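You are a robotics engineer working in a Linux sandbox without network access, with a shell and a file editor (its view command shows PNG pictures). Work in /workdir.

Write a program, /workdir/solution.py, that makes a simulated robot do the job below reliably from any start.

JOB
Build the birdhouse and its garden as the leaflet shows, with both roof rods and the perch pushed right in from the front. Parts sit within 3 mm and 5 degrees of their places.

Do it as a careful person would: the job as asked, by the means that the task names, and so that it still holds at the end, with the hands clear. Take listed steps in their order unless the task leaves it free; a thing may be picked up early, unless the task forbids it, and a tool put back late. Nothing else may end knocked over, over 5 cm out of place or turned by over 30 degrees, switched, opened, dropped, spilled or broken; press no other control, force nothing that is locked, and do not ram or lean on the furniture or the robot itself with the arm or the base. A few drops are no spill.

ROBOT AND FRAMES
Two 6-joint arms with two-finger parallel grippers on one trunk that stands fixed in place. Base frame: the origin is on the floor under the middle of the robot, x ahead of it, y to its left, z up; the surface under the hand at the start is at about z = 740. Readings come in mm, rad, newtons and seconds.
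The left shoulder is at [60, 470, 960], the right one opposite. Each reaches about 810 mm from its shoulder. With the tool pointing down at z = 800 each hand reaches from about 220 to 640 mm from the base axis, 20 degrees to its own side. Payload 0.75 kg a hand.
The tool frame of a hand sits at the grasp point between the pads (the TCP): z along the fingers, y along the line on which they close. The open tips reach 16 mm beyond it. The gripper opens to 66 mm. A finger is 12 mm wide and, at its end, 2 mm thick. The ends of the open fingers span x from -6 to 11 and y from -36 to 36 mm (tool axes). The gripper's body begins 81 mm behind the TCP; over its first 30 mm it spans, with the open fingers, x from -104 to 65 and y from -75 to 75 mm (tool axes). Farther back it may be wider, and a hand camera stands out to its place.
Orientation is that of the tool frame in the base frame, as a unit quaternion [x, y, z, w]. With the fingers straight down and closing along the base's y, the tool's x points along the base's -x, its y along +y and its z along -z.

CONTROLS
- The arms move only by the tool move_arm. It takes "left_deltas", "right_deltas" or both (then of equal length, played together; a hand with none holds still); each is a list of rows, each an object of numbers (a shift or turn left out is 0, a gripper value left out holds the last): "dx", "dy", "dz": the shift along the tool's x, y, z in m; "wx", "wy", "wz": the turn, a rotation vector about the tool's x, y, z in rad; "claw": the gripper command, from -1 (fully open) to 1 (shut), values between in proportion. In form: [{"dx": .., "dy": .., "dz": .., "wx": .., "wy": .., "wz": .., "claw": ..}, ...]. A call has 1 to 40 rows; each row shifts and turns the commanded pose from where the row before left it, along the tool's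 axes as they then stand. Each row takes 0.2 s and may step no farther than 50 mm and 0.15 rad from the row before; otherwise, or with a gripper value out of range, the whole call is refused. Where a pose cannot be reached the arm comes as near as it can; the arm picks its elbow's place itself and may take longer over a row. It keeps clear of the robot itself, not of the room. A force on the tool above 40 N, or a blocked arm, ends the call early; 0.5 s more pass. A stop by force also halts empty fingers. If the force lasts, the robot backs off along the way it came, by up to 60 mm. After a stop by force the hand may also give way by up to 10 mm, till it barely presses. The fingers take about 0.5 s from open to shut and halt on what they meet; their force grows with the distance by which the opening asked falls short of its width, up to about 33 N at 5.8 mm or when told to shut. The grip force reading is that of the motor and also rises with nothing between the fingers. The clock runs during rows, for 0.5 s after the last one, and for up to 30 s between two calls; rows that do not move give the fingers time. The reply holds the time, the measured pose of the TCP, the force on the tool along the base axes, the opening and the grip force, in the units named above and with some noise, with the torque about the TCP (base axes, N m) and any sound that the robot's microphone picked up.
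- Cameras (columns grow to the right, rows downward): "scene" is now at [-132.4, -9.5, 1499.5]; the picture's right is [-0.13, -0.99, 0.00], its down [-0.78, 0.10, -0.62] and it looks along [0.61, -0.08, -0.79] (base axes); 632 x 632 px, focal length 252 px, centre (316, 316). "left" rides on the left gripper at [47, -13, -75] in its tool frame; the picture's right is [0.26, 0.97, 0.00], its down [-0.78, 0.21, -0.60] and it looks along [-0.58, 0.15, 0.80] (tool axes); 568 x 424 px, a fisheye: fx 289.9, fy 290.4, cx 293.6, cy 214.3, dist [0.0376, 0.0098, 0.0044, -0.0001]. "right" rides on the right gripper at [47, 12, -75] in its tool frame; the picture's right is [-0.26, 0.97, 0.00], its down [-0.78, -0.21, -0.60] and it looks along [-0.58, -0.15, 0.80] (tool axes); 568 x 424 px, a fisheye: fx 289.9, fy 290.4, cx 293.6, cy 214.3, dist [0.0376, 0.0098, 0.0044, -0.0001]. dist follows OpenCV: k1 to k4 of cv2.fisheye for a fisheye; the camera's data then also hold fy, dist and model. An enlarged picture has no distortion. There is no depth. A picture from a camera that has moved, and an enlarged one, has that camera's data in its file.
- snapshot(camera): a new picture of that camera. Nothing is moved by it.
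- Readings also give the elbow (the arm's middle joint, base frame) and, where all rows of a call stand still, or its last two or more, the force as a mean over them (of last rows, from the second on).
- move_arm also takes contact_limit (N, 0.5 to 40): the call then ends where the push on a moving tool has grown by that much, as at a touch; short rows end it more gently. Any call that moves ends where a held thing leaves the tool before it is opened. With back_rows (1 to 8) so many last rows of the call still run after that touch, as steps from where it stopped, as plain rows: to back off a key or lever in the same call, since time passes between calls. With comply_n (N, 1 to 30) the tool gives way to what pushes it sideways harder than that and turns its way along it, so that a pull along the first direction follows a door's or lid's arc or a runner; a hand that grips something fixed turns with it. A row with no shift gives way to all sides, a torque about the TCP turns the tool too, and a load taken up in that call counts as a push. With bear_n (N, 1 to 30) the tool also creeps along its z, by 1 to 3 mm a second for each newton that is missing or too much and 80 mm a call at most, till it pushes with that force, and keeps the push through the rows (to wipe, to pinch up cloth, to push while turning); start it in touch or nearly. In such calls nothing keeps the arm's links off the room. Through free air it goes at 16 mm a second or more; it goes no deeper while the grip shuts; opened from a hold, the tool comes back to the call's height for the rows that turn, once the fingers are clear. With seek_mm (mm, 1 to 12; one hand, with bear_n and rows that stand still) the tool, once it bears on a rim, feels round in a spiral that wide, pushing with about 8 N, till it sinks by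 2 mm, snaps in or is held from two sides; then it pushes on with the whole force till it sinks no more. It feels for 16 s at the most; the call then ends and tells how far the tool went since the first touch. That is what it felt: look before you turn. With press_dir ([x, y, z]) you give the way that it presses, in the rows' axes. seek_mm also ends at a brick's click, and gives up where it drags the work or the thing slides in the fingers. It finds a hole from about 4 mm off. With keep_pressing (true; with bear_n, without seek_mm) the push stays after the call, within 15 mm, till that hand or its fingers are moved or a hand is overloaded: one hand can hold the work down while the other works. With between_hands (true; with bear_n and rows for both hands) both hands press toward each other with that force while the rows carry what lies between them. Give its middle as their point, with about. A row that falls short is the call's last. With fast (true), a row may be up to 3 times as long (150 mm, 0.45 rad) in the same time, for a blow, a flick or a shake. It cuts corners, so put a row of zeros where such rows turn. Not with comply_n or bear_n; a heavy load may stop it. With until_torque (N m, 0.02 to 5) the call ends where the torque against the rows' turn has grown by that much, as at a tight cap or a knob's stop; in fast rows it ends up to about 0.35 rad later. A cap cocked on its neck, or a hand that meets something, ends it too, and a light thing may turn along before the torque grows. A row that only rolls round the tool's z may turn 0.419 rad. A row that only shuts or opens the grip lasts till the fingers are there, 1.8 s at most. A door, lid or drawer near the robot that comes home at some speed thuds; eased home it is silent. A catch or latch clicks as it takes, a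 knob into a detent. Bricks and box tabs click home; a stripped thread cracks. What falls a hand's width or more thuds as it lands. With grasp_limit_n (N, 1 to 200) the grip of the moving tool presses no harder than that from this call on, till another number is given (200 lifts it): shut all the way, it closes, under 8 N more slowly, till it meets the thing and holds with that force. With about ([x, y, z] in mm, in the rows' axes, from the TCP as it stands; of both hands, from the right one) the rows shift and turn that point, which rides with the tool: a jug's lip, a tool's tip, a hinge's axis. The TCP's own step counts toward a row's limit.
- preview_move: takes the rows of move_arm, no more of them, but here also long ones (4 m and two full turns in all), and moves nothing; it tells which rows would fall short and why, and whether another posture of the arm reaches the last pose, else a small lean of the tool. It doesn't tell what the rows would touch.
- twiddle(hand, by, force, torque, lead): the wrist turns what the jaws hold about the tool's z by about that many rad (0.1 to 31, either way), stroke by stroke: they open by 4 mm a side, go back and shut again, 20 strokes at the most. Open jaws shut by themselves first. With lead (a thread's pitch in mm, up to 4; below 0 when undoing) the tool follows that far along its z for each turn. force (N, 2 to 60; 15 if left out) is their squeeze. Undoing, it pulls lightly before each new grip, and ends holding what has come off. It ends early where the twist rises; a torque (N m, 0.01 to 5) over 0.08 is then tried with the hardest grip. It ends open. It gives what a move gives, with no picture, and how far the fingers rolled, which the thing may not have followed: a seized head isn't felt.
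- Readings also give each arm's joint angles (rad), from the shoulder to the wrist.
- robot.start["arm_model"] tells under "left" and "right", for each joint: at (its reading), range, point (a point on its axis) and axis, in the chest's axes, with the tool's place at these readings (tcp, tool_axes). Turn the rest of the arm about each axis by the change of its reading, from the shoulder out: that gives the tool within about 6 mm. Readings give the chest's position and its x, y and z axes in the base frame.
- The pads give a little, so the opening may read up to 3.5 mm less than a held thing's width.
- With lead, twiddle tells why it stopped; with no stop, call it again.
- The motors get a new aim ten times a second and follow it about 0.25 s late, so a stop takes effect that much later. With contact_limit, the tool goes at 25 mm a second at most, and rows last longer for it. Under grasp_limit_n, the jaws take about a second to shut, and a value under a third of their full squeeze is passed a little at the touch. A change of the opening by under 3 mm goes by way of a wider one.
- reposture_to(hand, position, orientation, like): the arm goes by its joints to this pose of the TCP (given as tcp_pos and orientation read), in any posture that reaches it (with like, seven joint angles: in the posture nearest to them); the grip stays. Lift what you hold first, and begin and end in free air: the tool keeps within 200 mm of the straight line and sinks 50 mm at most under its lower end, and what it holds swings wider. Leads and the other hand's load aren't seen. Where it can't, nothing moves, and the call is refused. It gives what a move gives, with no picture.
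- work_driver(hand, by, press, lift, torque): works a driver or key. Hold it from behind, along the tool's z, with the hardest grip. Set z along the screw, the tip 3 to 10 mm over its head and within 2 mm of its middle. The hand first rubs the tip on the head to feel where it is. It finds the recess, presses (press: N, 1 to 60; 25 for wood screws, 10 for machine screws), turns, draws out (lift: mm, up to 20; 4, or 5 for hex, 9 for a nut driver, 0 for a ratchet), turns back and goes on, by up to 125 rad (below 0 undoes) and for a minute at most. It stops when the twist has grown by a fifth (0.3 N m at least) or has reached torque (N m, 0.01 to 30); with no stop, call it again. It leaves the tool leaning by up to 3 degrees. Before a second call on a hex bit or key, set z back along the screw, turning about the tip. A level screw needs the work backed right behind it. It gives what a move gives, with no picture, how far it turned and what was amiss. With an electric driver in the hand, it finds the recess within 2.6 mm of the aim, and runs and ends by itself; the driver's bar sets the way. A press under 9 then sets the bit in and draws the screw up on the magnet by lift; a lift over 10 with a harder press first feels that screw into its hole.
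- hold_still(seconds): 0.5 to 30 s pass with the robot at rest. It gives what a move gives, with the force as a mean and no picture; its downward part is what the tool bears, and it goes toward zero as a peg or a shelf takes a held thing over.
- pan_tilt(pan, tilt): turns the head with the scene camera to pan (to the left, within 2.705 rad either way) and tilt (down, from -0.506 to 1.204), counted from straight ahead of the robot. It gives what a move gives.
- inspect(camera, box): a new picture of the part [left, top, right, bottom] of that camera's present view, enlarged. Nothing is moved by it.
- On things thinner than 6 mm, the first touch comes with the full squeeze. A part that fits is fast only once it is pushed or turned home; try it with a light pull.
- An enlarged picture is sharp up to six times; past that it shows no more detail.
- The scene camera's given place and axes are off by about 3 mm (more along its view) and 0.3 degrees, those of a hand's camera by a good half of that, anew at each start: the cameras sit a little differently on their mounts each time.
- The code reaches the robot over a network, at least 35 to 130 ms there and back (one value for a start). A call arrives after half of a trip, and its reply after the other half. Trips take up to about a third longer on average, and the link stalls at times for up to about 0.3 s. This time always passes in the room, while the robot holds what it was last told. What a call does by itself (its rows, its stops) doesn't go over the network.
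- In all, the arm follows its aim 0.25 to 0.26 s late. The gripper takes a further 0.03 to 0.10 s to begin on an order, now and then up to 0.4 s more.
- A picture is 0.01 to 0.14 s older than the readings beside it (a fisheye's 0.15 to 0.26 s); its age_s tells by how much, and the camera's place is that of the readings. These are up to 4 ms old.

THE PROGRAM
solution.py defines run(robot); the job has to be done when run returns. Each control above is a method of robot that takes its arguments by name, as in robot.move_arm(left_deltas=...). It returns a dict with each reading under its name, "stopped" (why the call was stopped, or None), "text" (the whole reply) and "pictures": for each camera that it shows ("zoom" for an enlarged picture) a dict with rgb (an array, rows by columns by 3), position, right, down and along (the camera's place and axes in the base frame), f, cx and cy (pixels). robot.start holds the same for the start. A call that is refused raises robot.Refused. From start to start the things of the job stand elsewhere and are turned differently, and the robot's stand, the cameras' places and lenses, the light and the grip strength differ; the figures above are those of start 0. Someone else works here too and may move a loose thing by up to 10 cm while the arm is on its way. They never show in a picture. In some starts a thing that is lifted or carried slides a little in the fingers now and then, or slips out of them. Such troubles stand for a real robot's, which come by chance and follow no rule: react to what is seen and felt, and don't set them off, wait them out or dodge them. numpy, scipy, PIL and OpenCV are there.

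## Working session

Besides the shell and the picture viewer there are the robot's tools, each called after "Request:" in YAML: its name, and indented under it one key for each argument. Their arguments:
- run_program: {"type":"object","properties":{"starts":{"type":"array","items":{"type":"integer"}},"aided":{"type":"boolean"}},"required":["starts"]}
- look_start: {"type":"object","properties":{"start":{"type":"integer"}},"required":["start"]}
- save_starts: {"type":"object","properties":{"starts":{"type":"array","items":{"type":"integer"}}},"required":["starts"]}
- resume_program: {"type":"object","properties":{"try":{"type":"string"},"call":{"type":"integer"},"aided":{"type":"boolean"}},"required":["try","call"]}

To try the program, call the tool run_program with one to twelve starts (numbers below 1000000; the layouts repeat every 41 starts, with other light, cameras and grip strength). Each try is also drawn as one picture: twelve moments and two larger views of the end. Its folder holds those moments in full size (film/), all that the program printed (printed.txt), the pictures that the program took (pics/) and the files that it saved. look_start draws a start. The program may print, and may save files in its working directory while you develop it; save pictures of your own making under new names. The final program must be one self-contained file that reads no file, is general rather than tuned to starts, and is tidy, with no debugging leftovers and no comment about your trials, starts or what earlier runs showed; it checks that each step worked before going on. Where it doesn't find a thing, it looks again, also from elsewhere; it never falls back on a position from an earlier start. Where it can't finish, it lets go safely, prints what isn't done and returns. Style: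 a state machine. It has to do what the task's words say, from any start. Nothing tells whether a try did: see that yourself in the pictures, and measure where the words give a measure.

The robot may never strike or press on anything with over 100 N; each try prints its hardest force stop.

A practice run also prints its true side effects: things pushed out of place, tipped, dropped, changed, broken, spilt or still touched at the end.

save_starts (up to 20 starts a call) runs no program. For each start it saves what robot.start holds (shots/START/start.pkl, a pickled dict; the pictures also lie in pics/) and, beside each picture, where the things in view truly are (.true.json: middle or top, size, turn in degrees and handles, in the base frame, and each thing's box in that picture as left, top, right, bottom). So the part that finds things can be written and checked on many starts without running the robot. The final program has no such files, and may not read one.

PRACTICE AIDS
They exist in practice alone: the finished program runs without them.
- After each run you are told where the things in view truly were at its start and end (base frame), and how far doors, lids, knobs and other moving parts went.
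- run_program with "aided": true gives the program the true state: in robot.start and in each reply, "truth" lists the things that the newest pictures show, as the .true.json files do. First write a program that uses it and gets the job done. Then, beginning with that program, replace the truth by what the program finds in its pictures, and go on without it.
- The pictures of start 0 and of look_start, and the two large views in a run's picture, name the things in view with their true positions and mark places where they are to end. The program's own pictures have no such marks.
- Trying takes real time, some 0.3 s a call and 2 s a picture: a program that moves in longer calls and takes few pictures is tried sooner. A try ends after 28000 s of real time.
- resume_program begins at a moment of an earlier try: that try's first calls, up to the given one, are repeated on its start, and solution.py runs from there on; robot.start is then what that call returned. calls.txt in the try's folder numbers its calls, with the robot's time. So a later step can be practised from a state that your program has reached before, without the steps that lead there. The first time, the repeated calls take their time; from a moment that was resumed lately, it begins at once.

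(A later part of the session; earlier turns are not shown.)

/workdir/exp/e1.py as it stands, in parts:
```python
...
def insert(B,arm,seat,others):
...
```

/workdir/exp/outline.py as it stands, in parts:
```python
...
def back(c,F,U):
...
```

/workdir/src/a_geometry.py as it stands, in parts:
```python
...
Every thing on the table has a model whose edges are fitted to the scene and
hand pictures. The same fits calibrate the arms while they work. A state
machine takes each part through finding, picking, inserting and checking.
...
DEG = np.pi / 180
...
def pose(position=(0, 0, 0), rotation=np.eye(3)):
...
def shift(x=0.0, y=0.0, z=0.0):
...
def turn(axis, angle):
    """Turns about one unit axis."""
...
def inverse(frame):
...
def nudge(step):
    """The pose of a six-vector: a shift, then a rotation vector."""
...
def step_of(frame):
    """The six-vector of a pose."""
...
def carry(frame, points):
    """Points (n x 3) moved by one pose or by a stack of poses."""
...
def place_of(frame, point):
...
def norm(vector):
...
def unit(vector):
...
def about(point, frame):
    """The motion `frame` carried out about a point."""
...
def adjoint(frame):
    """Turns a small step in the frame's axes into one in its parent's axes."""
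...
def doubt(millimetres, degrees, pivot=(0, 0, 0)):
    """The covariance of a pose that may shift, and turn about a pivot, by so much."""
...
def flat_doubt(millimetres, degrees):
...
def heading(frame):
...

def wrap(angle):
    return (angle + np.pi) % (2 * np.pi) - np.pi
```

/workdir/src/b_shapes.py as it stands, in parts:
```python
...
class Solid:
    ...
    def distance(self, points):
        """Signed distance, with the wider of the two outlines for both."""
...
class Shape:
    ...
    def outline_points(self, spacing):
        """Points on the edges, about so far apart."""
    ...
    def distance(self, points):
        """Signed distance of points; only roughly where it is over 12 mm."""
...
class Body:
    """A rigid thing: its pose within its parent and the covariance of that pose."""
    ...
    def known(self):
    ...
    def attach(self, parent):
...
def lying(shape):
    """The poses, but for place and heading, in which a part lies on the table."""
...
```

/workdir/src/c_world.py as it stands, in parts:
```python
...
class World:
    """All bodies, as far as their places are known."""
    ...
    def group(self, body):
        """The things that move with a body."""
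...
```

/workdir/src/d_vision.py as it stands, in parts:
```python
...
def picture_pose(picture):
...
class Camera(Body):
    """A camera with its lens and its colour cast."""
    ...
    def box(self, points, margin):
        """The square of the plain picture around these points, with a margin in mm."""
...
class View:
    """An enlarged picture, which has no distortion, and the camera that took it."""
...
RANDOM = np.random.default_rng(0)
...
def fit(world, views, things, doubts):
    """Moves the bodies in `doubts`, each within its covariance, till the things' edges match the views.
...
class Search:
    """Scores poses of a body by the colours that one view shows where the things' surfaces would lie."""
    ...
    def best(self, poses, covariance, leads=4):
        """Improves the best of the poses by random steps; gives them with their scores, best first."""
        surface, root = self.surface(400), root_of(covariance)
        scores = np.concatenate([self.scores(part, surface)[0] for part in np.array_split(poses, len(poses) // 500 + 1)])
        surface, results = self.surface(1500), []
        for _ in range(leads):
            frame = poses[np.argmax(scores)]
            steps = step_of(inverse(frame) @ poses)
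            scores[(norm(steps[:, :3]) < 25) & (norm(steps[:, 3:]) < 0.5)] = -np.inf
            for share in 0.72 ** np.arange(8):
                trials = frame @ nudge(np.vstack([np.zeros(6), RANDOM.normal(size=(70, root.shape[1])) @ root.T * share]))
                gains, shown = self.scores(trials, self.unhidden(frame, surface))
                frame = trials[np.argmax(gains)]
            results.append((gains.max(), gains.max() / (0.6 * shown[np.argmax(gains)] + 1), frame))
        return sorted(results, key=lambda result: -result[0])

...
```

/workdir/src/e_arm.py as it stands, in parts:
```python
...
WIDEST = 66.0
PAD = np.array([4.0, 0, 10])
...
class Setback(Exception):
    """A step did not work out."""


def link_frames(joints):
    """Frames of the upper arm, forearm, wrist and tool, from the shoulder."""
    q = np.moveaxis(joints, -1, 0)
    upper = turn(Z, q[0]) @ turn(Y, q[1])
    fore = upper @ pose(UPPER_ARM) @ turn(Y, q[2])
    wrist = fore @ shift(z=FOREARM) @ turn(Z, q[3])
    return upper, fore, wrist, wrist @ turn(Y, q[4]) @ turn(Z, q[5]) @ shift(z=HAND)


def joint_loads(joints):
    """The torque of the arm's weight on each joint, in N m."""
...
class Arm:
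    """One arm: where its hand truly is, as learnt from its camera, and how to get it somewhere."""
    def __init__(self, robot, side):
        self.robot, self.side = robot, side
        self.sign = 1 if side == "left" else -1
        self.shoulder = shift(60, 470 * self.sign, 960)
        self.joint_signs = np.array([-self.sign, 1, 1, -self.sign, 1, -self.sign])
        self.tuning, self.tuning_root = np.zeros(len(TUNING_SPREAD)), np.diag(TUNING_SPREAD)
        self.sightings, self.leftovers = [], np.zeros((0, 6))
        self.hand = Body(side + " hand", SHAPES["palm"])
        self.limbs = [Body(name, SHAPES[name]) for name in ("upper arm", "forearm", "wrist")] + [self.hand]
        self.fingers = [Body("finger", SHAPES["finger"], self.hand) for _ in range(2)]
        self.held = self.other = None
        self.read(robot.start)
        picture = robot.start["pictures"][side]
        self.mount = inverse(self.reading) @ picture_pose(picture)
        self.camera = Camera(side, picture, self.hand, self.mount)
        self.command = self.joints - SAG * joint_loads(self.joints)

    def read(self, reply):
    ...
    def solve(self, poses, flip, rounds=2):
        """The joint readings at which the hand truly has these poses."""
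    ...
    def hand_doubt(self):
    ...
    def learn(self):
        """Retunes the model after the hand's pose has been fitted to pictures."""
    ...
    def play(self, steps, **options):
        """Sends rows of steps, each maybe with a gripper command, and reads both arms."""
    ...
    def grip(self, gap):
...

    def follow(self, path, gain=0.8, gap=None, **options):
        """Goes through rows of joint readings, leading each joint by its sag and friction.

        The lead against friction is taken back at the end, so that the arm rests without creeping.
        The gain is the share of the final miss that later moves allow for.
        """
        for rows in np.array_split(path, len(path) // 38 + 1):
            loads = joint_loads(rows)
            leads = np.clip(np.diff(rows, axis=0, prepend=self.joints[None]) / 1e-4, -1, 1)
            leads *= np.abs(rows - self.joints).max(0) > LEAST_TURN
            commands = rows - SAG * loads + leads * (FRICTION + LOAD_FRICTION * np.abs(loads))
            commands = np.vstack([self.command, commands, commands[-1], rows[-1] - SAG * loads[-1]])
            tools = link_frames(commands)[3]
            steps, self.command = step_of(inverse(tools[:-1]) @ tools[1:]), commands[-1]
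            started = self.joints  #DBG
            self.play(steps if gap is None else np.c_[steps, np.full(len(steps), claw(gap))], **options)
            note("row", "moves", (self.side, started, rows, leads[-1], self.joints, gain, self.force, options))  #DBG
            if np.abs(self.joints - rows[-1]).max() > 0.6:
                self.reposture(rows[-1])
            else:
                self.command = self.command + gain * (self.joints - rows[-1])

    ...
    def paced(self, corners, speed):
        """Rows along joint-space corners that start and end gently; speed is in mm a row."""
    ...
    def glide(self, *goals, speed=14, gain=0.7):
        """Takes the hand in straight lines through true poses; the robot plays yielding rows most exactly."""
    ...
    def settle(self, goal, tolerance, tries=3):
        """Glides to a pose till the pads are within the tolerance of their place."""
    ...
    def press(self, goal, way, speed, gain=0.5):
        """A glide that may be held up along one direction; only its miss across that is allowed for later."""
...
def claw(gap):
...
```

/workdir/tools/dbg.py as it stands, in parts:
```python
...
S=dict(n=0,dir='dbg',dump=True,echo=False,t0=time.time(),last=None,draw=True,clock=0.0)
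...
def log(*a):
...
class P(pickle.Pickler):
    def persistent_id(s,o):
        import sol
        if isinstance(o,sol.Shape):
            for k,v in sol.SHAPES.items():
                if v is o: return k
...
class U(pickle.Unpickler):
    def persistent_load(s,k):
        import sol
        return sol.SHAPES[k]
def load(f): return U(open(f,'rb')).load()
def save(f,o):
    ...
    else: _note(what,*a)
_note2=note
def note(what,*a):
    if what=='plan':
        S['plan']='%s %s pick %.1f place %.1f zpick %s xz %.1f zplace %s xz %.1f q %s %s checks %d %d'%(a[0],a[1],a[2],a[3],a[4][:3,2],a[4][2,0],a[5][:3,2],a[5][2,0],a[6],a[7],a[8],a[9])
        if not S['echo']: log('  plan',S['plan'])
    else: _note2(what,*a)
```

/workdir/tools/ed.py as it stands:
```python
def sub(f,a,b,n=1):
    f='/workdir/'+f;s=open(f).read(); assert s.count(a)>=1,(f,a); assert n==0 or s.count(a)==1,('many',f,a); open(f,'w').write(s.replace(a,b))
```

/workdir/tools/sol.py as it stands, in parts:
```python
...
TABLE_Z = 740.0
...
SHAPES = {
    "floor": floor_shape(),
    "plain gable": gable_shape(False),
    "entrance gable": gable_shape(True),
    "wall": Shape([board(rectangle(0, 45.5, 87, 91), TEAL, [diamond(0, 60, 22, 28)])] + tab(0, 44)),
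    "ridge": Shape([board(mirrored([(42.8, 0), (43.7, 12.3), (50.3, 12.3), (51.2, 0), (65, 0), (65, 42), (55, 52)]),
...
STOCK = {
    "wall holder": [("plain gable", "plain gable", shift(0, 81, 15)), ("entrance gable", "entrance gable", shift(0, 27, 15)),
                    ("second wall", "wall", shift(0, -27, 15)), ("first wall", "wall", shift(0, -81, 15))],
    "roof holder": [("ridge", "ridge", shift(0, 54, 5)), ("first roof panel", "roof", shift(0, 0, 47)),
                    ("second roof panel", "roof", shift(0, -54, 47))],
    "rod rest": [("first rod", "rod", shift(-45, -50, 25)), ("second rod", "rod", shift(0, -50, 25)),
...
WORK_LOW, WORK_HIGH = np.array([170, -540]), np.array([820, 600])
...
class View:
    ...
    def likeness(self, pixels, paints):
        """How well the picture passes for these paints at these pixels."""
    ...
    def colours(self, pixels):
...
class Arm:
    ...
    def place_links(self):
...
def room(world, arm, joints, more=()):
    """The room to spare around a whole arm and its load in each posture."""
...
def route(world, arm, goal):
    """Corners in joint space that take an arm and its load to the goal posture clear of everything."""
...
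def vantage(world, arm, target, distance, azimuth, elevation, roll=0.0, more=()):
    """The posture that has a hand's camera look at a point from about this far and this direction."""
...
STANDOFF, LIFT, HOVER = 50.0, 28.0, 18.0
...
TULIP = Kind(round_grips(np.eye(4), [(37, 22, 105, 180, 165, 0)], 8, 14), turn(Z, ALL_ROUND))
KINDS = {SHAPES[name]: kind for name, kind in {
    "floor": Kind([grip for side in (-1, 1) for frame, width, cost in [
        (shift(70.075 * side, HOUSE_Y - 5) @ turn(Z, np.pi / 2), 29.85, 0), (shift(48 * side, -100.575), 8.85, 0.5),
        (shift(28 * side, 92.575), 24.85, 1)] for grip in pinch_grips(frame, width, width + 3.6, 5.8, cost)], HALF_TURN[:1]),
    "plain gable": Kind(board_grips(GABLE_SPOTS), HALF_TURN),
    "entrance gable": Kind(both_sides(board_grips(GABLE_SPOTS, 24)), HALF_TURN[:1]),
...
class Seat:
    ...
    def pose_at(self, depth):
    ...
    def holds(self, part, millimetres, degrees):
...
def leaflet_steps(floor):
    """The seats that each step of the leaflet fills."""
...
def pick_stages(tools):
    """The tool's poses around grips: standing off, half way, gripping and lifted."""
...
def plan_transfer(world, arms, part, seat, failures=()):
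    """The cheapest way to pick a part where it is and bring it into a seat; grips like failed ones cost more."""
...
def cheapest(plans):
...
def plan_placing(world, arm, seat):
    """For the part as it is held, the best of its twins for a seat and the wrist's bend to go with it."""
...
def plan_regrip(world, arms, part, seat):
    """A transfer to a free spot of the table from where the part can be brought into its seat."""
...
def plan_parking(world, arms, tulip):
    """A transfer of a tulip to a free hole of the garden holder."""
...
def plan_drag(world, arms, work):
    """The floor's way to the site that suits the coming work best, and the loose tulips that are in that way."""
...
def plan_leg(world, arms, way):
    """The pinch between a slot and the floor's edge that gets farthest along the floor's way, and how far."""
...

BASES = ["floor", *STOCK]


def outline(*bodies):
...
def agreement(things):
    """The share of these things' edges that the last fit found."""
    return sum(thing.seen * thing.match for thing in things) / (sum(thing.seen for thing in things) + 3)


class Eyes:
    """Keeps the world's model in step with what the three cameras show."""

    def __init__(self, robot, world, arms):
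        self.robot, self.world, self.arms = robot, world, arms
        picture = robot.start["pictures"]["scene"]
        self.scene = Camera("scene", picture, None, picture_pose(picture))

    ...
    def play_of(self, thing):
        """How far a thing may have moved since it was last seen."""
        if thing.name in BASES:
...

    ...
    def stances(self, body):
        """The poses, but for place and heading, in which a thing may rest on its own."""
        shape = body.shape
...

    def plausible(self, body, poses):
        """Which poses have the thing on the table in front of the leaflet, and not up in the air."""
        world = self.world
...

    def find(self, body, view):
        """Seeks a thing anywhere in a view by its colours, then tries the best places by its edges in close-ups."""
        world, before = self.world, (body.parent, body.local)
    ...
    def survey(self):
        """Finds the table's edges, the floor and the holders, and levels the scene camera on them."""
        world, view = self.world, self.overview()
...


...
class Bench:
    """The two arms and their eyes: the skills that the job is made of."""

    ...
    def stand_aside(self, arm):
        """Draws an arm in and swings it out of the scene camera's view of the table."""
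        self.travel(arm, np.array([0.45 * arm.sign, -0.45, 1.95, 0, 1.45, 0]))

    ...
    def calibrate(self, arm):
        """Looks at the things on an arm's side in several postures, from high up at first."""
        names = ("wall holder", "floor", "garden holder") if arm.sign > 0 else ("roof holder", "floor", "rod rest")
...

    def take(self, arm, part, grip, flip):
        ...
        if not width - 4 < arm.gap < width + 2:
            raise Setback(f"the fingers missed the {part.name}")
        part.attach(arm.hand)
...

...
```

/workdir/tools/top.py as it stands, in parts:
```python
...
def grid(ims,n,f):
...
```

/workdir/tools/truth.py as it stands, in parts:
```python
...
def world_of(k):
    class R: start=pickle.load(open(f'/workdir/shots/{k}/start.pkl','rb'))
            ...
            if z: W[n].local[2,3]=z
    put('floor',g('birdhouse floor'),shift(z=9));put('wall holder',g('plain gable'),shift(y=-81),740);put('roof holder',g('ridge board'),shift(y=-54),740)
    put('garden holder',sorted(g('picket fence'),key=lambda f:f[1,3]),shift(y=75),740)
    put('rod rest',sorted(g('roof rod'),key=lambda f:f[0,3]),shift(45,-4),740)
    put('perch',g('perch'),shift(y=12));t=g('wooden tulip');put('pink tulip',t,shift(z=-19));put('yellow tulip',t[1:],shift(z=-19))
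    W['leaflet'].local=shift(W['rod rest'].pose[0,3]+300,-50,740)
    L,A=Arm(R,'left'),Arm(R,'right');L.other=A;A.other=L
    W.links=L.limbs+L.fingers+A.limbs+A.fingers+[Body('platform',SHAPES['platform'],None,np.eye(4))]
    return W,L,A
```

```bash
cd /workdir && cat > exp/t7.py <<'E'
import sys; sys.path.insert(0,'tools')
from truth import *
from top import *
import dbg
ims=[]
for k in (0,2,5,7,11,18):
    _,view=dbg.load(f'runs/017_start{k}/over.pkl')
    xs, ys = np.arange(190, 860, 3), np.arange(-330, 360, 3)
    pixels = view.pixels(carry(inverse(view.camera.pose), shift(xs[:,None],ys,TABLE_Z)[...,:3,3]))
    cloth, paper = view.likeness(pixels, CLOTH), view.likeness(pixels, PRINT)
    c=view.colours(pixels)
    print(k,view.camera.balance,c[2,115],c[60,115],c[-30,115])
    ims.append(np.vstack([c[::-1,::-1].astype(np.uint8),(np.dstack([paper,cloth,view.likeness(pixels,ROBOT)])[::-1,::-1]*255).astype(np.uint8)]))
grid(ims,6,'v/a.png')
E
python3 exp/t7.py
```

```text
0 [0.96 1.03 1.01] [58.53 58.21 58.84] [169.65 154.66 188.03] [224.22 214.44 206.21]
2 [1.02 1.   0.98] [58.27 63.27 65.93] [171.65 170.16 204.34] [221.24 228.46 223.06]
5 [1.02 1.01 0.97] [63.3  68.02 71.58] [172.73 168.74 210.22] [221.85 228.85 225.85]
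7 [1.03 1.   0.97] [67.48 73.5  78.46] [156.23 225.54 150.49] [243.63 253.63 253.63]
11 [0.96 1.   1.04] [60.25 61.19 58.99] [164.62 151.62 175.62] [212.86 211.27 191.47]
18 [0.98 1.   1.02] [57.97 59.97 59.97] [141.36 132.76 158.33] [217.94 218.05 202.14]
```

View /workdir/v/a.png

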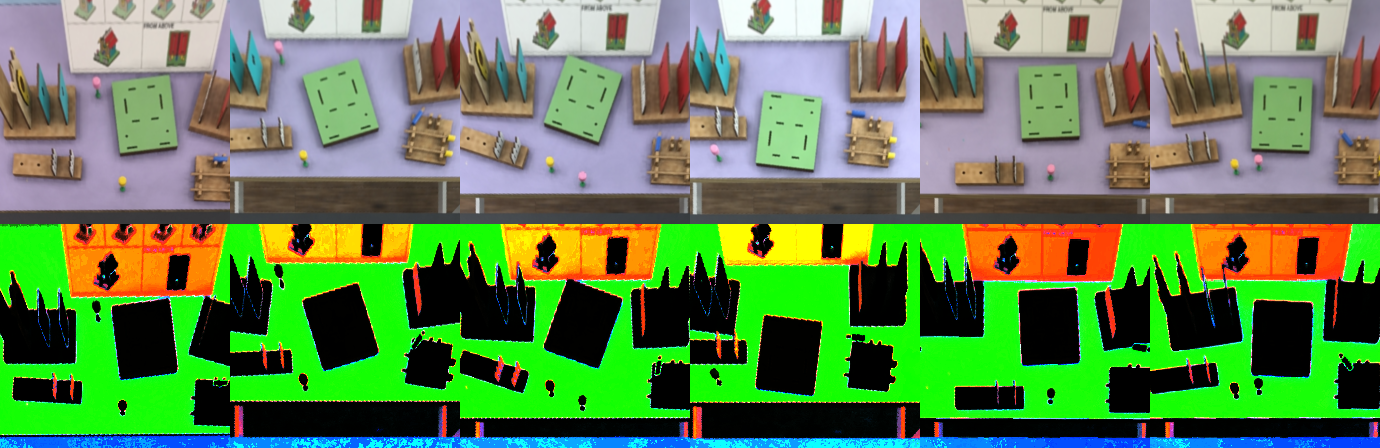

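```bash
cd /workdir && cat > src/g_eyes.py <<'E'
# ---------------------------------------------------------------- looking

BASES = ["floor", *STOCK]


def outline(*bodies):
    return np.vstack([carry(body.pose, body.shape.corners) for body in bodies])


def agreement(things):
    """The share of these things' edges that the last fit found."""
    return sum(thing.seen * thing.match for thing in things) / (sum(thing.seen for thing in things) + 3)


def play_of(thing):
    """How far a thing may have moved since it was last seen."""
    if thing.name in BASES:
        return flat_doubt(2, 1)
    if thing.parent is None:
        return doubt((3, 3, 1), 5, thing.shape.middle)
    if thing.parent.name in BASES:
        return doubt(1 + thing.shape.axis * (0, 2, 0), 2 if thing.shape.axis.any() else (2.5, 1, 1))
    to_thing = adjoint(inverse(thing.local))
    return to_thing @ doubt((2, 1, 2), (1.5, 4, 1.5), PAD) @ to_thing.T


def stances(body):
    """The poses, but for place and heading, in which a thing may rest on its own."""
    if body.name in BASES:
        return shift(z=[TABLE_Z - body.shape.low[2]])
    frames = lying(body.shape)
    if KINDS[body.shape] is TULIP:
        frames = np.concatenate([frames, shift(z=[TABLE_Z - body.shape.low[2]] * 2)])
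    return (shift(z=[0, 0, 10, 18])[:, None] @ frames).reshape(-1, 4, 4)


class Eyes:
    """Keeps the world's model in step with what the three cameras show."""

    def __init__(self, robot, world):
        self.robot, self.world = robot, world
        picture = robot.start["pictures"]["scene"]
        self.scene = Camera("scene", picture, None, picture_pose(picture))

    def view(self, camera, points, margin=12):
        reply = self.robot.inspect(camera=camera.name, box=camera.box(points, margin))
        return View(reply["pictures"]["zoom"], camera)

    def overview(self):
        return self.view(self.scene, [(x, y, TABLE_Z) for x in (230, 800) for y in (-470, 560)])

    def look(self, thing, base, points, arms=(), margin=15):
        """Fits a thing, a base near it and the arms' hands to new pictures of these points."""
        views = [self.view(self.scene, points, margin + 25)] + [self.view(arm.camera, points, margin) for arm in arms]
        around = [] if base is None else [other for other in self.world.group(base) if other is not thing]
        doubts = {} if base is None else {base: play_of(base)}
        doubts.update({arm.hand: arm.hand_doubt() for arm in arms})
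        doubts[thing] = play_of(thing)
        sought = list(doubts)
        doubts.update({other: play_of(other) / 5 for other in around if other is not base})
        before, best = {body: body.local for body in doubts}, (0.4, None)
        for widen in (1, 3, 7):
            fit(self.world, views, [thing] + around,
                {body: covariance * (widen ** 2 if body in sought else 1) for body, covariance in doubts.items()})
            merit = min(agreement([thing]), agreement([thing] + around)) - 0.012 * widen
            if merit > best[0]:
                best = (merit, {body: (body.local, body.covariance) for body in sought})
            for body, local in before.items():
                body.local = local
            if merit > 0.72:
                break
        if best[1] is None:
            raise Unseen(thing)
        for body, (local, covariance) in best[1].items():
            body.local, body.covariance = local, covariance
        for arm in arms:
            arm.learn()

    def plausible(self, body, poses):
        """Which poses have the thing on the table in front of the leaflet, and not up in the air."""
        world = self.world
        middles = place_of(poses, body.shape.middle)
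        lowest = carry(poses, body.shape.outline_points(10))[..., 2].min(1)
        borne = lowest < TABLE_Z + 4
        for base in (world[name] for name in BASES if world[name].known and world[name] is not body):
            borne |= np.abs(base.shape.distance(carry(inverse(base.pose), np.c_[middles[:, :2], lowest]))) < 9
        return borne & (middles[:, :2] > WORK_LOW).all(1) & (middles[:, :2] < (world.far_edge + 30, WORK_HIGH[1])).all(1)

    def find(self, body, view):
        """Seeks a thing anywhere in a view by its colours, then tries the best places by its edges in close-ups."""
        world, before = self.world, (body.parent, body.local)
        body.parent, body.local = None, np.eye(4)
        things = world.group(body)
        search = Search(world, view, body, things)
        guesses = search.guesses(stances(body), 4000)
        guesses = guesses[self.plausible(body, guesses)][:2500]
        leads = search.best(guesses, flat_doubt(body.shape.radius / 10, 10), 6) if len(guesses) else []
        log("find", body.name, [(int(a), round(float(c), 2), f[:3, 3].round().tolist(), int(heading(f) / DEG)) for a, c, f in leads[:3]])  #DBG
        frames = []
        for gain, share, frame in leads:
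            if gain > 0.6 * leads[0][0] and share > 0.25 and not any(np.allclose(frame, other, 0, POSE_SLACK) for other in frames):
                frames.append(frame)
        if frames and body.name == "floor":
            frames.insert(1, frames[0] @ turn(Z, np.pi))
        nominal = {thing: thing.local for thing in things}
        best, close_up, aim = (0.5, None, nominal), None, np.zeros(3)
        for frame in frames:
            for thing, local in {**nominal, body: frame}.items():
                thing.local = local
            if norm(body.middle - aim) > 30:
                if best[1] is not None:
                    continue
                close_up, aim = self.view(view.camera, outline(*things), 25), body.middle
            doubts = {thing: play_of(thing) for thing in things}
            doubts[body] = flat_doubt(body.shape.radius / 25, 3) if body.name in BASES else 2 * play_of(body)
            fit(world, [close_up], things, doubts)
            if agreement(things) > best[0]:
                best = (agreement(things), close_up, {**nominal, body: body.local})
        for thing, local in best[2].items():
            thing.local = local
        if best[1] is None:
            body.parent, body.local = before
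        else:  #DBG
            log("found", body.name, body.middle, heading(body.pose) / DEG, best[0])  #DBG
        return best[1]

    def find_table(self, view):
        """Finds the table's near edge and the leaflet, which stands square to it."""
        xs, ys = np.arange(190, 860, 3), np.arange(-330, 360, 3)
        pixels = view.pixels(carry(inverse(self.scene.pose), shift(xs[:, None], ys, TABLE_Z)[..., :3, 3]))
        cloth, paper = view.likeness(pixels, CLOTH) - view.likeness(pixels, ROBOT), view.likeness(pixels, PRINT) - 0.45
        near = np.argmin(np.cumsum(cloth.mean(1) - 0.3)[xs < 420])
        far = np.argmin(np.cumsum(paper[:, np.abs(ys) < 150].mean(1))[:-6])
        middle = np.argmax(np.convolve(paper[far + 1:far + 6].mean(0), np.ones(140), "same"))
        self.world.near_edge, self.world.far_edge = xs[near], xs[far] - 3
        self.world["leaflet"].local = shift(self.world.far_edge, ys[middle], TABLE_Z)
        log("table", xs[near], xs[far], ys[middle])  #DBG

    def survey(self):
        """Finds the table's edges, the floor and the holders, and levels the scene camera on them."""
        world, view = self.world, self.overview()
        self.find_table(view)
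        close_ups = [close_up for name in BASES if (close_up := self.find(world[name], view))]
        if len(close_ups) < 3:
            raise Setback("the kit is not to be seen")
        things = [thing for thing in world.known() if thing.name != "leaflet"]
        to_camera = adjoint(inverse(self.scene.pose) @ pose(outline(*things).mean(0)))
        doubts = {self.scene: to_camera @ doubt((0, 0, 4), (0.3, 0.3, 0)) @ to_camera.T}
        fit(world, close_ups, things, {**doubts, **{thing: play_of(thing) for thing in things}})

    def review(self):
        """Checks in an overview that the loose things are where they were, and seeks those that are not."""
        world, view = self.world, self.overview()
        for body in [thing for thing in world.things.values() if thing.parent is None and thing.name != "leaflet"]:
            if body.known:
                things, local = world.group(body), body.local
                note("quiet", True)  #DBG
                fit(world, [view], things, {body: play_of(body) / 4})
                note("quiet", False)  #DBG
                note("row", "review", (body.name, sum(thing.seen for thing in things), agreement(things)))  #DBG
                moved, body.local = norm((body.local - local)[:3, 3]), local
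                if sum(thing.seen for thing in things) < 6 or (agreement(things) > 0.45 and moved < 4):
                    continue
                log("review doubts", body.name, sum(thing.seen for thing in things), agreement(things), moved)  #DBG
            self.find(body, view)
E
cat > src/h_hands.py <<'E'
# ---------------------------------------------------------------- handling

class Bench:
    """The two arms and their eyes: the skills that the job is made of."""

    def __init__(self, robot):
        self.world = World()
        self.arms = left, right = Arm(robot, "left"), Arm(robot, "right")
        left.other, right.other = right, left
        self.world.links += [*left.limbs, *left.fingers, *right.limbs, *right.fingers]
        self.eyes = Eyes(robot, self.world)
        self.floor = self.world["floor"]

    def travel(self, arm, joints):
        if np.abs(joints - arm.joints).max() > 0.02:
            arm.follow(arm.paced(route(self.world, arm, joints), 36))

    def stand_aside(self, arm):
        """Draws an arm in and swings it out of the scene camera's view of the table."""
        self.travel(arm, np.array([0.45 * arm.sign, -0.45, 1.95, 0, 1.45, 0]))

    def watch(self, arm, postures=()):
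        """Sets an idle arm aside with its camera on the house, clear of the other arm in these postures."""
        ghosts = [Body(limb.name, limb.shape, None, frame) for joints in postures
                  for limb, frame in zip(arm.other.limbs, arm.other.frames(joints))]
        joints = vantage(self.world, arm, place_of(self.floor.pose, (0, 10, 60)), 400, 1.8 * arm.sign, 0.5, more=ghosts)
        if np.abs(joints - arm.joints).max() > 0.15 or room(self.world, arm, arm.joints[None], ghosts)[0] < 10:
            self.travel(arm, joints)
        if arm.held is None and arm.gap < WIDEST - 5:
            arm.grip(WIDEST)

    def peer(self, arm, target, distance, elevation, roll=0.0):
        """Has a hand's camera look at a point from the side of its own shoulder."""
        toward = arm.shoulder[:3, 3] - target
        self.travel(arm, vantage(self.world, arm, target, distance, np.arctan2(toward[1], toward[0]), elevation, roll))

    def calibrate(self, arm):
        """Looks at the things on an arm's side in several postures, from high up at first."""
        far, near = ("wall holder", "garden holder") if arm.sign > 0 else ("roof holder", "rod rest")
        views = [("floor", 400, 1.0, 0), (far, 380, 1.1, 0.8), (near, 290, 1.4, -1.5), ("floor", 280, 1.1, 2.2)]
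        for name, *viewpoint in views[len(arm.sightings):]:
            base = self.world[name]
            points = outline(*self.world.group(base))
            self.peer(arm, points.mean(0), *viewpoint)
            self.eyes.look(base, base, points, [arm], 40)

    def base_near(self, part):
        bases = [self.world[name] for name in BASES if self.world[name].known]
        distances = [base.shape.distance(carry(inverse(base.pose), [part.middle]))[0] for base in bases]
        return part.parent or (bases[np.argmin(distances)] if min(distances) < 60 else None)

    def grasp(self, plan):
        """Closes in on a thing, looking as often as is needed, and grips it."""
        arm, part = plan.arm, plan.part

        def pads_to_go():
            return place_of(part.pose @ plan.grip, PAD) - place_of(arm.hand.pose, PAD)

        def surprise():
            expected, base = pads_to_go(), self.base_near(part)
            self.eyes.look(part, base, outline(part), [arm], 15 if base is None else 45)
            log("  surprise", pads_to_go() - expected)  #DBG
            if norm(pads_to_go() - expected) > 20:
                raise Setback(f"the {part.name} has moved")
            return norm(pads_to_go() - expected)

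        if plan.opening < arm.gap - 3:
            arm.grip(plan.opening)
        self.travel(arm, arm.solve(part.pose @ plan.grip @ shift(z=-STANDOFF), plan.flip))
        if abs(plan.opening - arm.gap) > 0.7:
            arm.grip(plan.opening)
        narrow = plan.opening - plan.width < 5
        if surprise() > 3 or narrow:
            arm.glide(part.pose @ plan.grip @ shift(z=-14 if narrow else -32))
            surprise()
        tool = part.pose @ plan.grip
        arm.way_back = tool @ shift(z=-STANDOFF)
        arm.settle(tool @ shift(z=-9 if narrow else -18 if part.shape.axis.any() else -28), 0.8 if narrow else 1.5)
        arm.settle(tool, 1.2, 1 if narrow else 3)
        if norm(pads_to_go()) > 3.5:
            raise Setback(f"the fingers are held up short of the {part.name}")
        arm.grip(0)
        log("gripped", part.name, arm.gap, pads_to_go())  #DBG
        if not plan.width - 4 < arm.gap < plan.width + 2.5:
            raise Setback(f"the fingers missed the {part.name}")

    def take(self, plan):
        """Grips a part; the pads square it up between them."""
        arm, part = plan.arm, plan.part
        self.grasp(plan)
        offset = step_of(about(-PAD, inverse(arm.hand.pose) @ part.pose @ plan.grip)) * (1, 0, 1, 0, 1, 0)
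        part.parent, part.local = arm.hand, about(PAD, nudge(offset)) @ inverse(plan.grip)
        arm.held, arm.way_back = part, None

    def draw_out(self, arm, way, distance):
        start = arm.hand.pose
        arm.glide(pose(14 * way) @ start, speed=6, gain=0)
        arm.glide(pose(distance * way) @ start)

    def bring(self, arm, seat):
        """Carries the held part to where it hovers before its seat."""
        twin, flip = plan_placing(self.world, arm, seat)
        arm.held.local = arm.held.local @ inverse(twin)
        joints = arm.solve(seat.pose_at([seat.hover, 0]) @ inverse(arm.held.local), flip)
        self.watch(arm.other, joints)
        self.travel(arm, joints[0])

    def oversee(self, arm, part, seat):
        """Looks at a part and its seat with all cameras that have them in view."""
        points = np.vstack([outline(part), carry(seat.pose_at(0), part.shape.corners)])
        ahead = unit(place_of(inverse(arm.other.camera.pose), part.middle))[2] > 0.75
        self.eyes.look(part, seat.base, points, [arm, arm.other][:1 + ahead], max(60 - part.shape.radius, 15))
        log("  miss", seat.name, np.array(seat.miss(part, KINDS[part.shape].nose)) / (1, 1, DEG), step_of(inverse(seat.pose_at(0)) @ part.pose) / np.repeat([1, DEG], 3))  #DBG

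    def insert(self, arm, seat):
        """Pecks the held part through each narrow place of its way in, then pushes it home."""
        part = arm.held
        level = seat.way[2] < 0.5

        def tool(depth):
            return seat.pose_at(depth) @ inverse(part.local)

        def miss():
            return seat.miss(part, KINDS[part.shape].nose)

        def line_up(depth, tolerance):
            for _ in range(3):
                out, aside, turned_by = miss()
                if abs(out - depth) > 2 or aside > tolerance or turned_by > 1.2 * tolerance * DEG:
                    arm.glide(tool(depth), speed=14 if out > depth + 20 else 7, gain=0.5)

        self.oversee(arm, part, seat)
        arm.way_back = tool(seat.hover)
        for gate in seat.gates:
            for attempt in range(PECKS + 1):
                if miss()[0] < gate - 1.7:
                    break
                if attempt == PECKS:
                    raise Setback(f"the {part.name} does not go in")
                if attempt:
                    arm.glide(pose(seat.way * (gate + 3 - miss()[0])) @ arm.hand.pose, speed=7, gain=0)
                if attempt or miss()[0] > gate + 5:
                    line_up(gate + 3.5, 2)
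                    self.oversee(arm, part, seat)
                    line_up(gate + 3, 0.6)
                arm.press(tool(gate - 4.5), seat.way, 4)
                log("  peck", gate, attempt, np.array(miss()) / (1, 1, DEG))  #DBG
                if level:
                    self.oversee(arm, part, seat)
        for push in (2, 5, 9, 14) if seat.gates else (0,):
            arm.press(tool(-push), seat.way, 6, 0.3)
            self.oversee(arm, part, seat)
            if seat.miss(part, part.shape.middle)[0] < 0.8:
                break

    def let_go(self, arm, gap, base=None):
        """Takes the push off, opens the fingers to a gap and draws them back."""
        if arm.held is not None:
            arm.held.attach(base)
            arm.held = None
        arm.follow(arm.joints[None], 0, comply_n=30)
        arm.grip(gap)
        arm.way_back = arm.hand.pose @ shift(z=-STANDOFF)
        self.back_off(arm)

    def back_off(self, arm):
        goal, arm.way_back = arm.way_back, None
        if goal is not None:
            arm.glide(goal)

    def drag(self, plan):
        """Slides the floor along a way, looking every few centimetres how it follows."""
        arm, floor = plan.arm, self.floor
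        self.grasp(plan)
        arm.way_back = None
        for piece in np.array_split(plan.seat, (len(plan.seat) + 2) // 3):
            hold = flattened(inverse(floor.pose) @ arm.hand.pose @ inverse(plan.grip)) @ plan.grip
            arm.glide(*(piece @ hold), speed=10, gain=0)
            floor.local = floor.pose @ flattened(inverse(floor.pose) @ arm.hand.pose @ inverse(hold))
            self.eyes.look(floor, floor, outline(floor), [arm])
            log("  dragged", floor.pose[:2, 3], heading(floor.pose) / DEG, "off", step_of(inverse(piece[-1]) @ floor.pose) / np.repeat([1, DEG], 3))  #DBG
            if arm.gap < plan.width - 4:
                raise Setback("the floor slipped from the fingers")
        self.let_go(arm, plan.opening)
E
cat > src/i_job.py <<'E'
# ---------------------------------------------------------------- the job

PECKS = 9
EASY = 2.5
MOST_SETBACKS, MOST_DRAGS, MOST_STATES = 7, 14, 400


class Job:
    """The state machine. Each state is a method that returns the next one; a setback leads to `recover`."""

    def __init__(self, robot):
        self.bench = Bench(robot)
        self.world, self.arms, self.eyes = self.bench.world, self.bench.arms, self.bench.eyes
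        self.steps = leaflet_steps(self.world["floor"])
        self.seats = [seat for step in self.steps for seat in step]
        self.plan, self.trouble, self.failures = None, None, []
        self.counts = Counter()
        self.bearable = -1

    def run(self, state):
        for _ in range(MOST_STATES):
            note("state", self, state.__name__)  #DBG
            try:
                state = state()
            except Setback as trouble:
                print(f"{state.__name__}: {trouble}")
                log("SETBACK", state.__name__, trouble)  #DBG
                self.counts["setbacks"] += 1
                self.trouble, state = trouble, self.recover
            if state is None or self.counts["setbacks"] > MOST_SETBACKS:
                break
        self.finish()

    def parts_for(self, seat):
        if seat.part is not None:
            return [seat.part]
        return [part for part in self.world.things.values()
                if part.shape is seat.shape and all(other.part is not part for other in self.seats)]

    def work(self):
        """The open seats in their order, each with a part for it."""
        pairs = {}
        for seat in self.seats:
            if not seat.done:
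                pairs[next(part for part in self.parts_for(seat) if part not in pairs)] = seat
        return list(pairs.items())

    def choices(self):
        """The parts and open seats of the leaflet's present step."""
        step = next((step for step in self.steps if not all(seat.done for seat in step)), [])
        return [(part, seat) for seat in step if not seat.done for part in self.parts_for(seat)]

    def forget(self, thing):
        thing.parent = thing.local = None
        self.unseat(thing)

    def unseat(self, part):
        for seat in self.seats:
            if seat.part is part:
                seat.part, seat.done = None, False

    def make_room(self):
        plan = self.plan
        self.bench.watch(plan.arm.other, plan.arm.solve(pick_stages(plan.part.pose @ plan.grip), plan.flip))

    def survey(self):
        for arm in self.arms:
            self.bench.stand_aside(arm)
        self.eyes.survey()
        self.counts["surveys"] += 1
        return self.choose

    def calibrate(self):
        for arm in self.arms:
            self.bench.stand_aside(arm.other)
            self.bench.calibrate(arm)
        self.counts["calibrations"] += 1
        return self.choose

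    def choose(self):
        """Decides what to move next."""
        self.plan = None
        if not self.counts["surveys"]:
            return self.survey
        self.eyes.review()
        choices = [(part, seat) for part, seat in self.choices() if part.known]
        if not all(self.world[name].known for name in BASES) or len(choices) < len(self.choices()):
            return self.seek
        if not choices:
            return self.verify
        if not self.counts["calibrations"]:
            return self.calibrate
        self.plan = cheapest(plan_transfer(self.world, self.arms, *choice, self.failures) for choice in choices)
        if self.bearable < np.inf and (self.plan is None or self.plan.cost > self.bearable):
            return self.arrange
        self.plan = self.plan or cheapest(plan_regrip(self.world, self.arms, part, seat)
                                          for part, seat in choices if part.shape.axis.any())
        if self.plan is None:
            raise Setback(f"no hand can bring the {choices[0][0].name} to its place")
        return self.pick

    def seek(self):
        """Looks for missing things with the arms out of the way, then from the hands' cameras."""
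        wanted = [self.world[name] for name in BASES] + [part for part, _ in self.choices()]
        for arm in self.arms:
            self.bench.stand_aside(arm)
        self.eyes.review()
        for arm, y in itertools.product(self.arms, (280, 40)):
            if all(thing.known for thing in wanted):
                break
            target = np.array([self.world.near_edge + 220, y * arm.sign, TABLE_Z])
            self.bench.stand_aside(arm.other)
            self.bench.peer(arm, target, 400, 1.2, RANDOM.uniform(-1, 1))
            view = self.eyes.view(arm.camera, [target], 250)
            for thing in wanted:
                if thing.local is None:
                    self.eyes.find(thing, view)
        for thing in wanted:
            if not thing.known:
                raise Setback(f"the {thing.name} is nowhere to be seen")
        return self.choose

    def arrange(self):
        """Slides the floor toward where the hands reach the coming seats, clearing tulips from its way first."""
        way, tulips = plan_drag(self.world, self.arms, self.work())
        self.plan = cheapest(plan_parking(self.world, self.arms, tulip) for tulip in tulips)
        if self.plan is not None:
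            return self.pick
        self.plan = plan_leg(self.world, self.arms, way) if not tulips and self.counts["drags"] < MOST_DRAGS else None
        if self.plan is None:
            self.bearable = np.inf
            return self.choose
        self.counts["drags"] += 1
        note("plan", self.plan)  #DBG
        self.make_room()
        self.bench.drag(self.plan)
        self.bearable = EASY if len(self.plan.seat) == len(way) else -1
        return self.choose

    def pick(self):
        plan = self.plan
        note("plan", plan)  #DBG
        self.make_room()
        self.bench.take(plan)
        if plan.seat.part is not plan.part:
            self.bench.draw_out(plan.arm, Z, LIFT)
            return self.bring
        self.unseat(plan.part)
        out, aside, turned_by = plan.seat.miss(plan.part, plan.part.shape.middle)
        if aside < 2.5 and turned_by < 6 * DEG and self.counts["setbacks"] % 2:
            return self.place
        self.bench.draw_out(plan.arm, plan.seat.way, max(plan.seat.hover - out, 15))
        return self.bring

    def bring(self):
        self.bench.bring(self.plan.arm, self.plan.seat)
        return self.place

    def place(self):
        plan = self.plan
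        self.bench.insert(plan.arm, plan.seat)
        plan.seat.part = plan.part
        self.bench.let_go(plan.arm, min(plan.width + 6, plan.opening), plan.seat.base)
        return self.check

    def check(self):
        arm, part, seat = self.plan.arm, self.plan.part, self.plan.seat
        self.bench.oversee(arm, part, seat)
        if seat in self.seats:
            if not seat.holds(part, 2, 3.5):
                raise Setback(f"the {seat.name} does not sit right")
            part.local, seat.done = seat.local, True
            log("DONE", seat.name)  #DBG
            self.counts["setbacks"], self.bearable = 0, EASY
        return self.choose

    def verify(self):
        """Looks the finished house over from both sides."""
        for arm in sorted(self.arms, key=lambda arm: norm(arm.hand.pose[:3, 3] - self.world["floor"].middle)):
            self.bench.watch(arm)
        return None

    def recover(self):
        """Gets the hand out of where it is and forgets what has turned out wrong."""
        plan, bench = self.plan, self.bench
        if isinstance(self.trouble, Unseen) and all(arm.held is not self.trouble.thing for arm in self.arms):
            self.counts[self.trouble.thing] += 1
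            if self.counts[self.trouble.thing] % 2 == 0:
                self.forget(self.trouble.thing)
        if plan is None:
            return self.choose
        arm = plan.arm
        self.failures.append(plan)
        if arm.held is not None and arm.gap < plan.width - 4:
            self.forget(arm.held)
            arm.held = None
        if arm.held is None and arm.gap < plan.width + 3:
            arm.grip(plan.opening)
            arm.way_back = arm.hand.pose @ shift(z=-STANDOFF)
        bench.back_off(arm)
        if arm.held is not None:
            self.eyes.review()
            return self.bring
        self.plan = None
        bench.stand_aside(arm)
        return self.choose

    def finish(self):
        """Takes the hands clear and tells what is not done."""
        for arm in self.arms:
            try:
                self.bench.back_off(arm)
                self.bench.stand_aside(arm)
            except Setback as trouble:
                print(f"finish: {trouble}")
        missing = [seat.name for seat in self.seats if not seat.done]
        print("Not done: " + ", ".join(missing) + "." if missing else "The birdhouse and its garden are built.")


def run(robot):
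    job = Job(robot)
    job.run(job.survey)
E
python3 - <<'E'
import sys; sys.path.insert(0,'tools')
from ed import sub
sub('src/e_arm.py','''    """A step did not work out."""
''','''    """A step did not work out."""


class Unseen(Setback):
    """The pictures do not show a thing where it was thought to be."""

    @property
    def thing(self):
        return self.args[0]

    def __str__(self):
        return f"the {self.thing.name} is not seen where it should be"
''')
sub('src/e_arm.py','self.held = self.other = None','self.held = self.other = self.way_back = None')
sub('src/e_arm.py','def follow(self, path, gain=0.8, gap=None, **options):','def follow(self, path, gain=0.8, **options):')
sub('src/e_arm.py','self.play(steps if gap is None else np.c_[steps, np.full(len(steps), claw(gap))], **options)','self.play(steps, **options)')
sub('src/a_geometry.py','''def wrap(angle):
    return (angle + np.pi) % (2 * np.pi) - np.pi''','''def flattened(frame):
    """The part of a motion that stays in its level plane."""
    return shift(*frame[:2, 3]) @ turn(Z, heading(frame))''')
sub('src/g_eyes.py','''BASES = ["floor", *STOCK]
''','''BASES = ["floor", *STOCK]
POSE_SLACK = np.array([0.12, 0.12, 0.12, 6])
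''')
# random steps in world axes, so lying things are searched in the table's plane
sub('src/d_vision.py','''                trials = frame @ nudge(np.vstack([np.zeros(6), RANDOM.normal(size=(70, root.shape[1])) @ root.T * share]))
''','''                steps = np.vstack([np.zeros(6), RANDOM.normal(size=(70, root.shape[1])) @ root.T * share])
                trials = about(place_of(frame, self.body.shape.middle), nudge(steps)) @ frame
''')
s=open('tools/dbg.py').read()
s=s[:s.index('_note2=note')]+'''_note2=note
def note(what,*a):
    import sol
    if what=='quiet': S['quiet']=a[0]
    elif what in('fit','fitted') and S.get('quiet'): pass
    elif what=='plan': log('  plan',plantext(a[0]))
    elif what=='state':
        r=S.get('robot');n=r.calls if r else 0
        log('STATE',a[1],'call',n);os.makedirs(S['dir'],exist_ok=True)
        save('%s/job_%03d_%s.pkl'%(S['dir'],n,a[1]),a[0])
        if S.get('hook'): S['hook'](*a)
    else: _note2(what,*a)
def plantext(p):
    import sol
    if p is None: return 'NONE'
    t=p.part.pose@p.grip
    return '%s -> %s %s cost %.1f pad %s z %s xz %.1f flip %d'%(p.part.name,p.seat.name if hasattr(p.seat,'name') else len(p.seat),p.arm.side,p.cost,sol.place_of(p.grip,sol.PAD).round(),t[:3,2],t[2,0],p.flip)
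class Counting:
    def __init__(s,r,calls=0): s.r=r;s.calls=calls;S['robot']=s
    def __getattr__(s,k):
        v=getattr(s.r,k)
        if k in('start','Refused') or not callable(v): return v
        def f(**kw):
            s.calls+=1
            return v(**kw)
        return f
'''
s=s.replace("""        if isinstance(o,sol.Shape):""","""        if isinstance(o,Counting): return 'ROBOT'
        if isinstance(o,sol.Shape):""").replace("return sol.SHAPES[k]","return S.get('robot') if k=='ROBOT' else sol.SHAPES[k]")
open('tools/dbg.py','w').write(s)
sub('tools/truth.py',"""    W['leaflet'].local=shift(W['rod rest'].pose[0,3]+300,-50,740)
""","""    E=Eyes(R,W);E.find_table(View(R.start['pictures']['scene'],E.scene))
""")
sub('tools/truth.py',"""W.links=L.limbs+L.fingers+A.limbs+A.fingers+[Body('platform',SHAPES['platform'],None,np.eye(4))]""","W.links+=L.limbs+L.fingers+A.limbs+A.fingers")
E
python3 build.py; cat > /tmp/o.py <<'E'
import sys; sys.path.insert(0,'tools')
from truth import *
import dbg
dbg.S.update(echo=True,dump=False,dir='/tmp/dbg')
for k in range(20): world_of(k)
E
python3 /tmp/o.py; cat runs/017_start0/calls.txt | cut -c1-150
```

```text
[   1    0] table 229 634 -75
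[   1    0] table 235 646 54
[   1    0] table 328 739 39
[   1    0] table 325 733 -24
[   1    0] table 277 811 63
[   1    0] table 277 688 0
[   1    0] table 226 739 -102
[   1    0] table 325 733 90
[   1    0] table 226 637 0
[   1    0] table 229 637 99
[   1    0] table 277 691 120
[   1    0] table 277 685 -6
[   1    0] table 232 652 12
[   1    0] table 235 643 30
[   1    0] table 271 682 156
[   1    0] table 229 640 -81
[   1    0] table 226 640 84
[   1    0] table 283 697 111
[   2    0] table 277 841 -225
[   2    0] table 229 637 -12
1 5.1 s move_arm
2 8.5 s move_arm
3 8.6 s inspect
4 13.7 s move_arm
5 15.1 s move_arm
6 16.6 s move_arm
7 18.0 s move_arm
8 19.4 s move_arm
9 21.1 s move_arm
10 22.5 s move_arm
11 23.9 s move_arm
12 25.3 s move_arm
13 26.8 s move_arm
14 28.2 s move_arm
15 29.6 s move_arm
16 31.2 s move_arm
17 32.6 s move_arm
18 34.0 s move_arm
19 40.9 s move_arm
20 42.3 s move_arm
21 43.7 s move_arm
22 45.2 s move_arm
23 46.6 s move_arm
24 48.0 s move_arm
25 49.5 s move_arm
26 50.9 s move_arm
27 52.3 s move_arm
28 53.9 s move_arm
29 55.4 s move_arm
30 56.8 s move_arm
31 58.4 s move_arm
32 59.9 s move_arm
33 61.3 s move_arm
34 68.9 s move_arm
35 70.4 s move_arm
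36 71.8 s move_arm
37 73.4 s move_arm
38 74.8 s move_arm
39 76.2 s move_arm
40 77.7 s move_arm
41 79.1 s move_arm
42 80.5 s move_arm
43 81.9 s move_arm
44 83.4 s move_arm
45 84.9 s move_arm
46 86.3 s move_arm
47 87.7 s move_arm
48 89.2 s move_arm
49 94.6 s move_arm
50 99.8 s move_arm
51 101.3 s move_arm
52 102.7 s move_arm
53 104.1 s move_arm
54 105.7 s move_arm
55 107.1 s move_arm
56 108.5 s move_arm
57 110.1 s move_arm
58 111.5 s move_arm
59 112.9 s move_arm
60 114.4 s move_arm
61 115.8 s move_arm
62 117.2 s move_arm
63 118.7 s move_arm
64 120.1 s move_arm
```

```bash
cd /workdir && python3 - <<'E'
import sys; sys.path.insert(0,'tools')
from ed import sub
sub('tools/truth.py',"""E.scene))
""","""E.scene))
    W.far_edge=W.near_edge+408;W['leaflet'].local=shift(W.far_edge,0,740)
""")
E
cat > exp/p1.py <<'E'
# offline dry run of the planner: parts and arms are teleported
import os; os.environ['OPENBLAS_NUM_THREADS']='1'
import sys,time; sys.path.insert(0,'tools')
from truth import *
from top import *
import dbg,sol
V=os.environ.get('V')
dbg.S.update(echo=True,dump=False,dir='/tmp/dbg')
if not V: sol.log=lambda *a: print('  !route',end='') if 'route' in a[0] and a[1]>3 else None
sol.note=lambda *a: None
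def go(arm,j): arm.joints=j;arm.place_links()
class Dry(Bench):
    def travel(s,arm,j):
        if np.abs(j-arm.joints).max()>0.02: route(s.world,arm,j);go(arm,j)
    def drag(s,p):
        p.arm.gap=p.opening
        s.travel(p.arm,p.arm.solve(p.part.pose@p.grip@shift(z=-STANDOFF),p.flip))
        s.floor.local=p.seat[-1];go(p.arm,p.arm.solve(p.part.pose@p.grip@shift(z=-STANDOFF),p.flip))
        print(' DRAG%s%d(%d,%d,%d)'%(p.arm.side[0],len(p.seat),*s.floor.pose[:2,3],heading(s.floor.pose)/DEG),end='')
        if V: print(dbg.plantext(p))
class DJ(Job):
    def pick(s):
        p=s.plan;a=p.arm
        if V: print(dbg.plantext(p))
        else: print(' %s%s%.1f'%(''.join(w[0] for w in p.seat.name.split()).upper(),a.side[0],p.cost),end='')
        s.make_room();a.gap=p.opening
        s.bench.travel(a,a.solve(p.part.pose@p.grip@shift(z=-STANDOFF),p.flip))
        t=p.part.pose@p.grip;p.part.parent,p.part.local=a.hand,inverse(p.grip);a.held=p.part;a.gap=p.width
        go(a,a.solve(shift(z=LIFT)@t,p.flip))
        s.bench.bring(a,p.seat)
        t=p.seat.pose_at(0)@inverse(p.part.local)
        p.part.parent,p.part.local=p.seat.base,p.seat.local;a.held=None;a.gap=p.width+6
        go(a,a.solve(t@shift(z=-STANDOFF),a.flip))
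        p.seat.part=p.part
        if p.seat in s.seats: p.seat.done=True;s.counts['setbacks'],s.bearable=0,EASY
        return s.choose
    def recover(s): return None
    def finish(s): pass
Arm.grip=lambda s,g: setattr(s,'gap',g)
Eyes.review=lambda s: None
ims=[]
for k in map(int,sys.argv[1:]):
    t=time.time();W,L,A=world_of(k)
    j=DJ(L.robot);b=j.bench;b.__class__=Dry
    j.world=b.world=W;j.arms=b.arms=(L,A);b.floor=W['floor'];j.steps=leaflet_steps(b.floor);j.seats=sum(j.steps,[])
    for a in (L,A): go(a,np.array([0.45*a.sign,-0.45,1.95,0,1.45,0]))
    j.counts.update(surveys=1,calibrations=1)
    print(k,'(%d,%d,%d):'%(*b.floor.pose[:2,3],heading(b.floor.pose)/DEG),end='');j.run(j.choose);print(' [%.0fs]'%(time.time()-t),flush=True)
E
V=1 timeout 300 python3 exp/p1.py 0
```

```text
[   1    0] table 229 634 -75
0 (500,-69,-83):[   5    0] site [340.  -9.] -8.00 score 22.83 now [55.86] [ 0.   0.1  0.   0.7  0.2  1.2  0.8  0.5  0.   4.   1.1 12.   0.4  0.1]
yellow tulip -> garden holder left cost 0.0 pad [-0. -0. 37.] z [-0.25 -0.06 -0.97] xz -0.3 flip 1
[   8    0] site [340.  -9.] -8.00 score 22.33 now [57.36] [ 0.   0.1  0.   0.7  0.2  1.2  0.8  0.5  0.   4.   1.1 12.   0.4  4.1]
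 DRAGr8(340,-9,-7)floor -> 8 right cost 0.3 pad [70. 25.  2.] z [ 0.04  0.26 -0.97] xz -0.3 flip 1
plain gable -> back gable left cost 0.0 pad [  0.   0. 115.] z [ 0.  0. -1.] xz -0.0 flip 1
entrance gable -> front gable left cost 0.1 pad [  0.   0. 115.] z [ 0.26 -0.   -0.97] xz 0.3 flip 1
second wall -> left wall left cost 0.0 pad [ 0.  0. 81.] z [ 0.  0. -1.] xz -0.0 flip 1
[   9    0]   route short by 1.39 [10.91 12.37]
first wall -> right wall left cost 0.5 pad [ 0. -0. 81.] z [ 0.26 -0.   -0.97] xz -0.3 flip 1
ridge -> ridge right cost 0.1 pad [ 0. -0. 29.] z [ 0.25 -0.08 -0.97] xz -0.3 flip 1
second roof panel -> right roof panel right cost 0.8 pad [-62.   0.   0.] z [ 0.68 -0.21 -0.71] xz 0.7 flip 1
first roof panel -> left roof panel right cost 1.2 pad [-62.   0.   0.] z [ 0.68 -0.21 -0.71] xz 0.7 flip 1
second rod -> right rod right cost 0.0 pad [ -0. -10.   3.] z [ 0.02  0.71 -0.71] xz 0.7 flip 1
first rod -> left rod right cost 0.4 pad [  1. -10.   3.] z [-0.21  0.51 -0.84] xz 0.5 flip 1
[  12    0] site [360. -29.] -158.00 score 3.86 now [12.77] [4.  0.7 0.7 0.1 0.1]
perch -> table right cost 0.9 pad [2. 9. 3.] z [-0.47  0.28 -0.84] xz -0.2 flip 1
perch -> perch right cost 0.1 pad [  1. -19.   5.] z [-0.51  0.52 -0.68] xz -0.7 flip 1
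second fence -> left fence left cost 1.9 pad [23.  0. 24.] z [-0.38  0.03 -0.92] xz -0.4 flip 1
[  17    0] site [420.  -9.] -143.00 score 3.51 now [23.47] [0.7 0.1 0.1]
choose: no hand can bring the first fence to its place
[  20    0] SETBACK choose no hand can bring the first fence to its place
 [19s]
```

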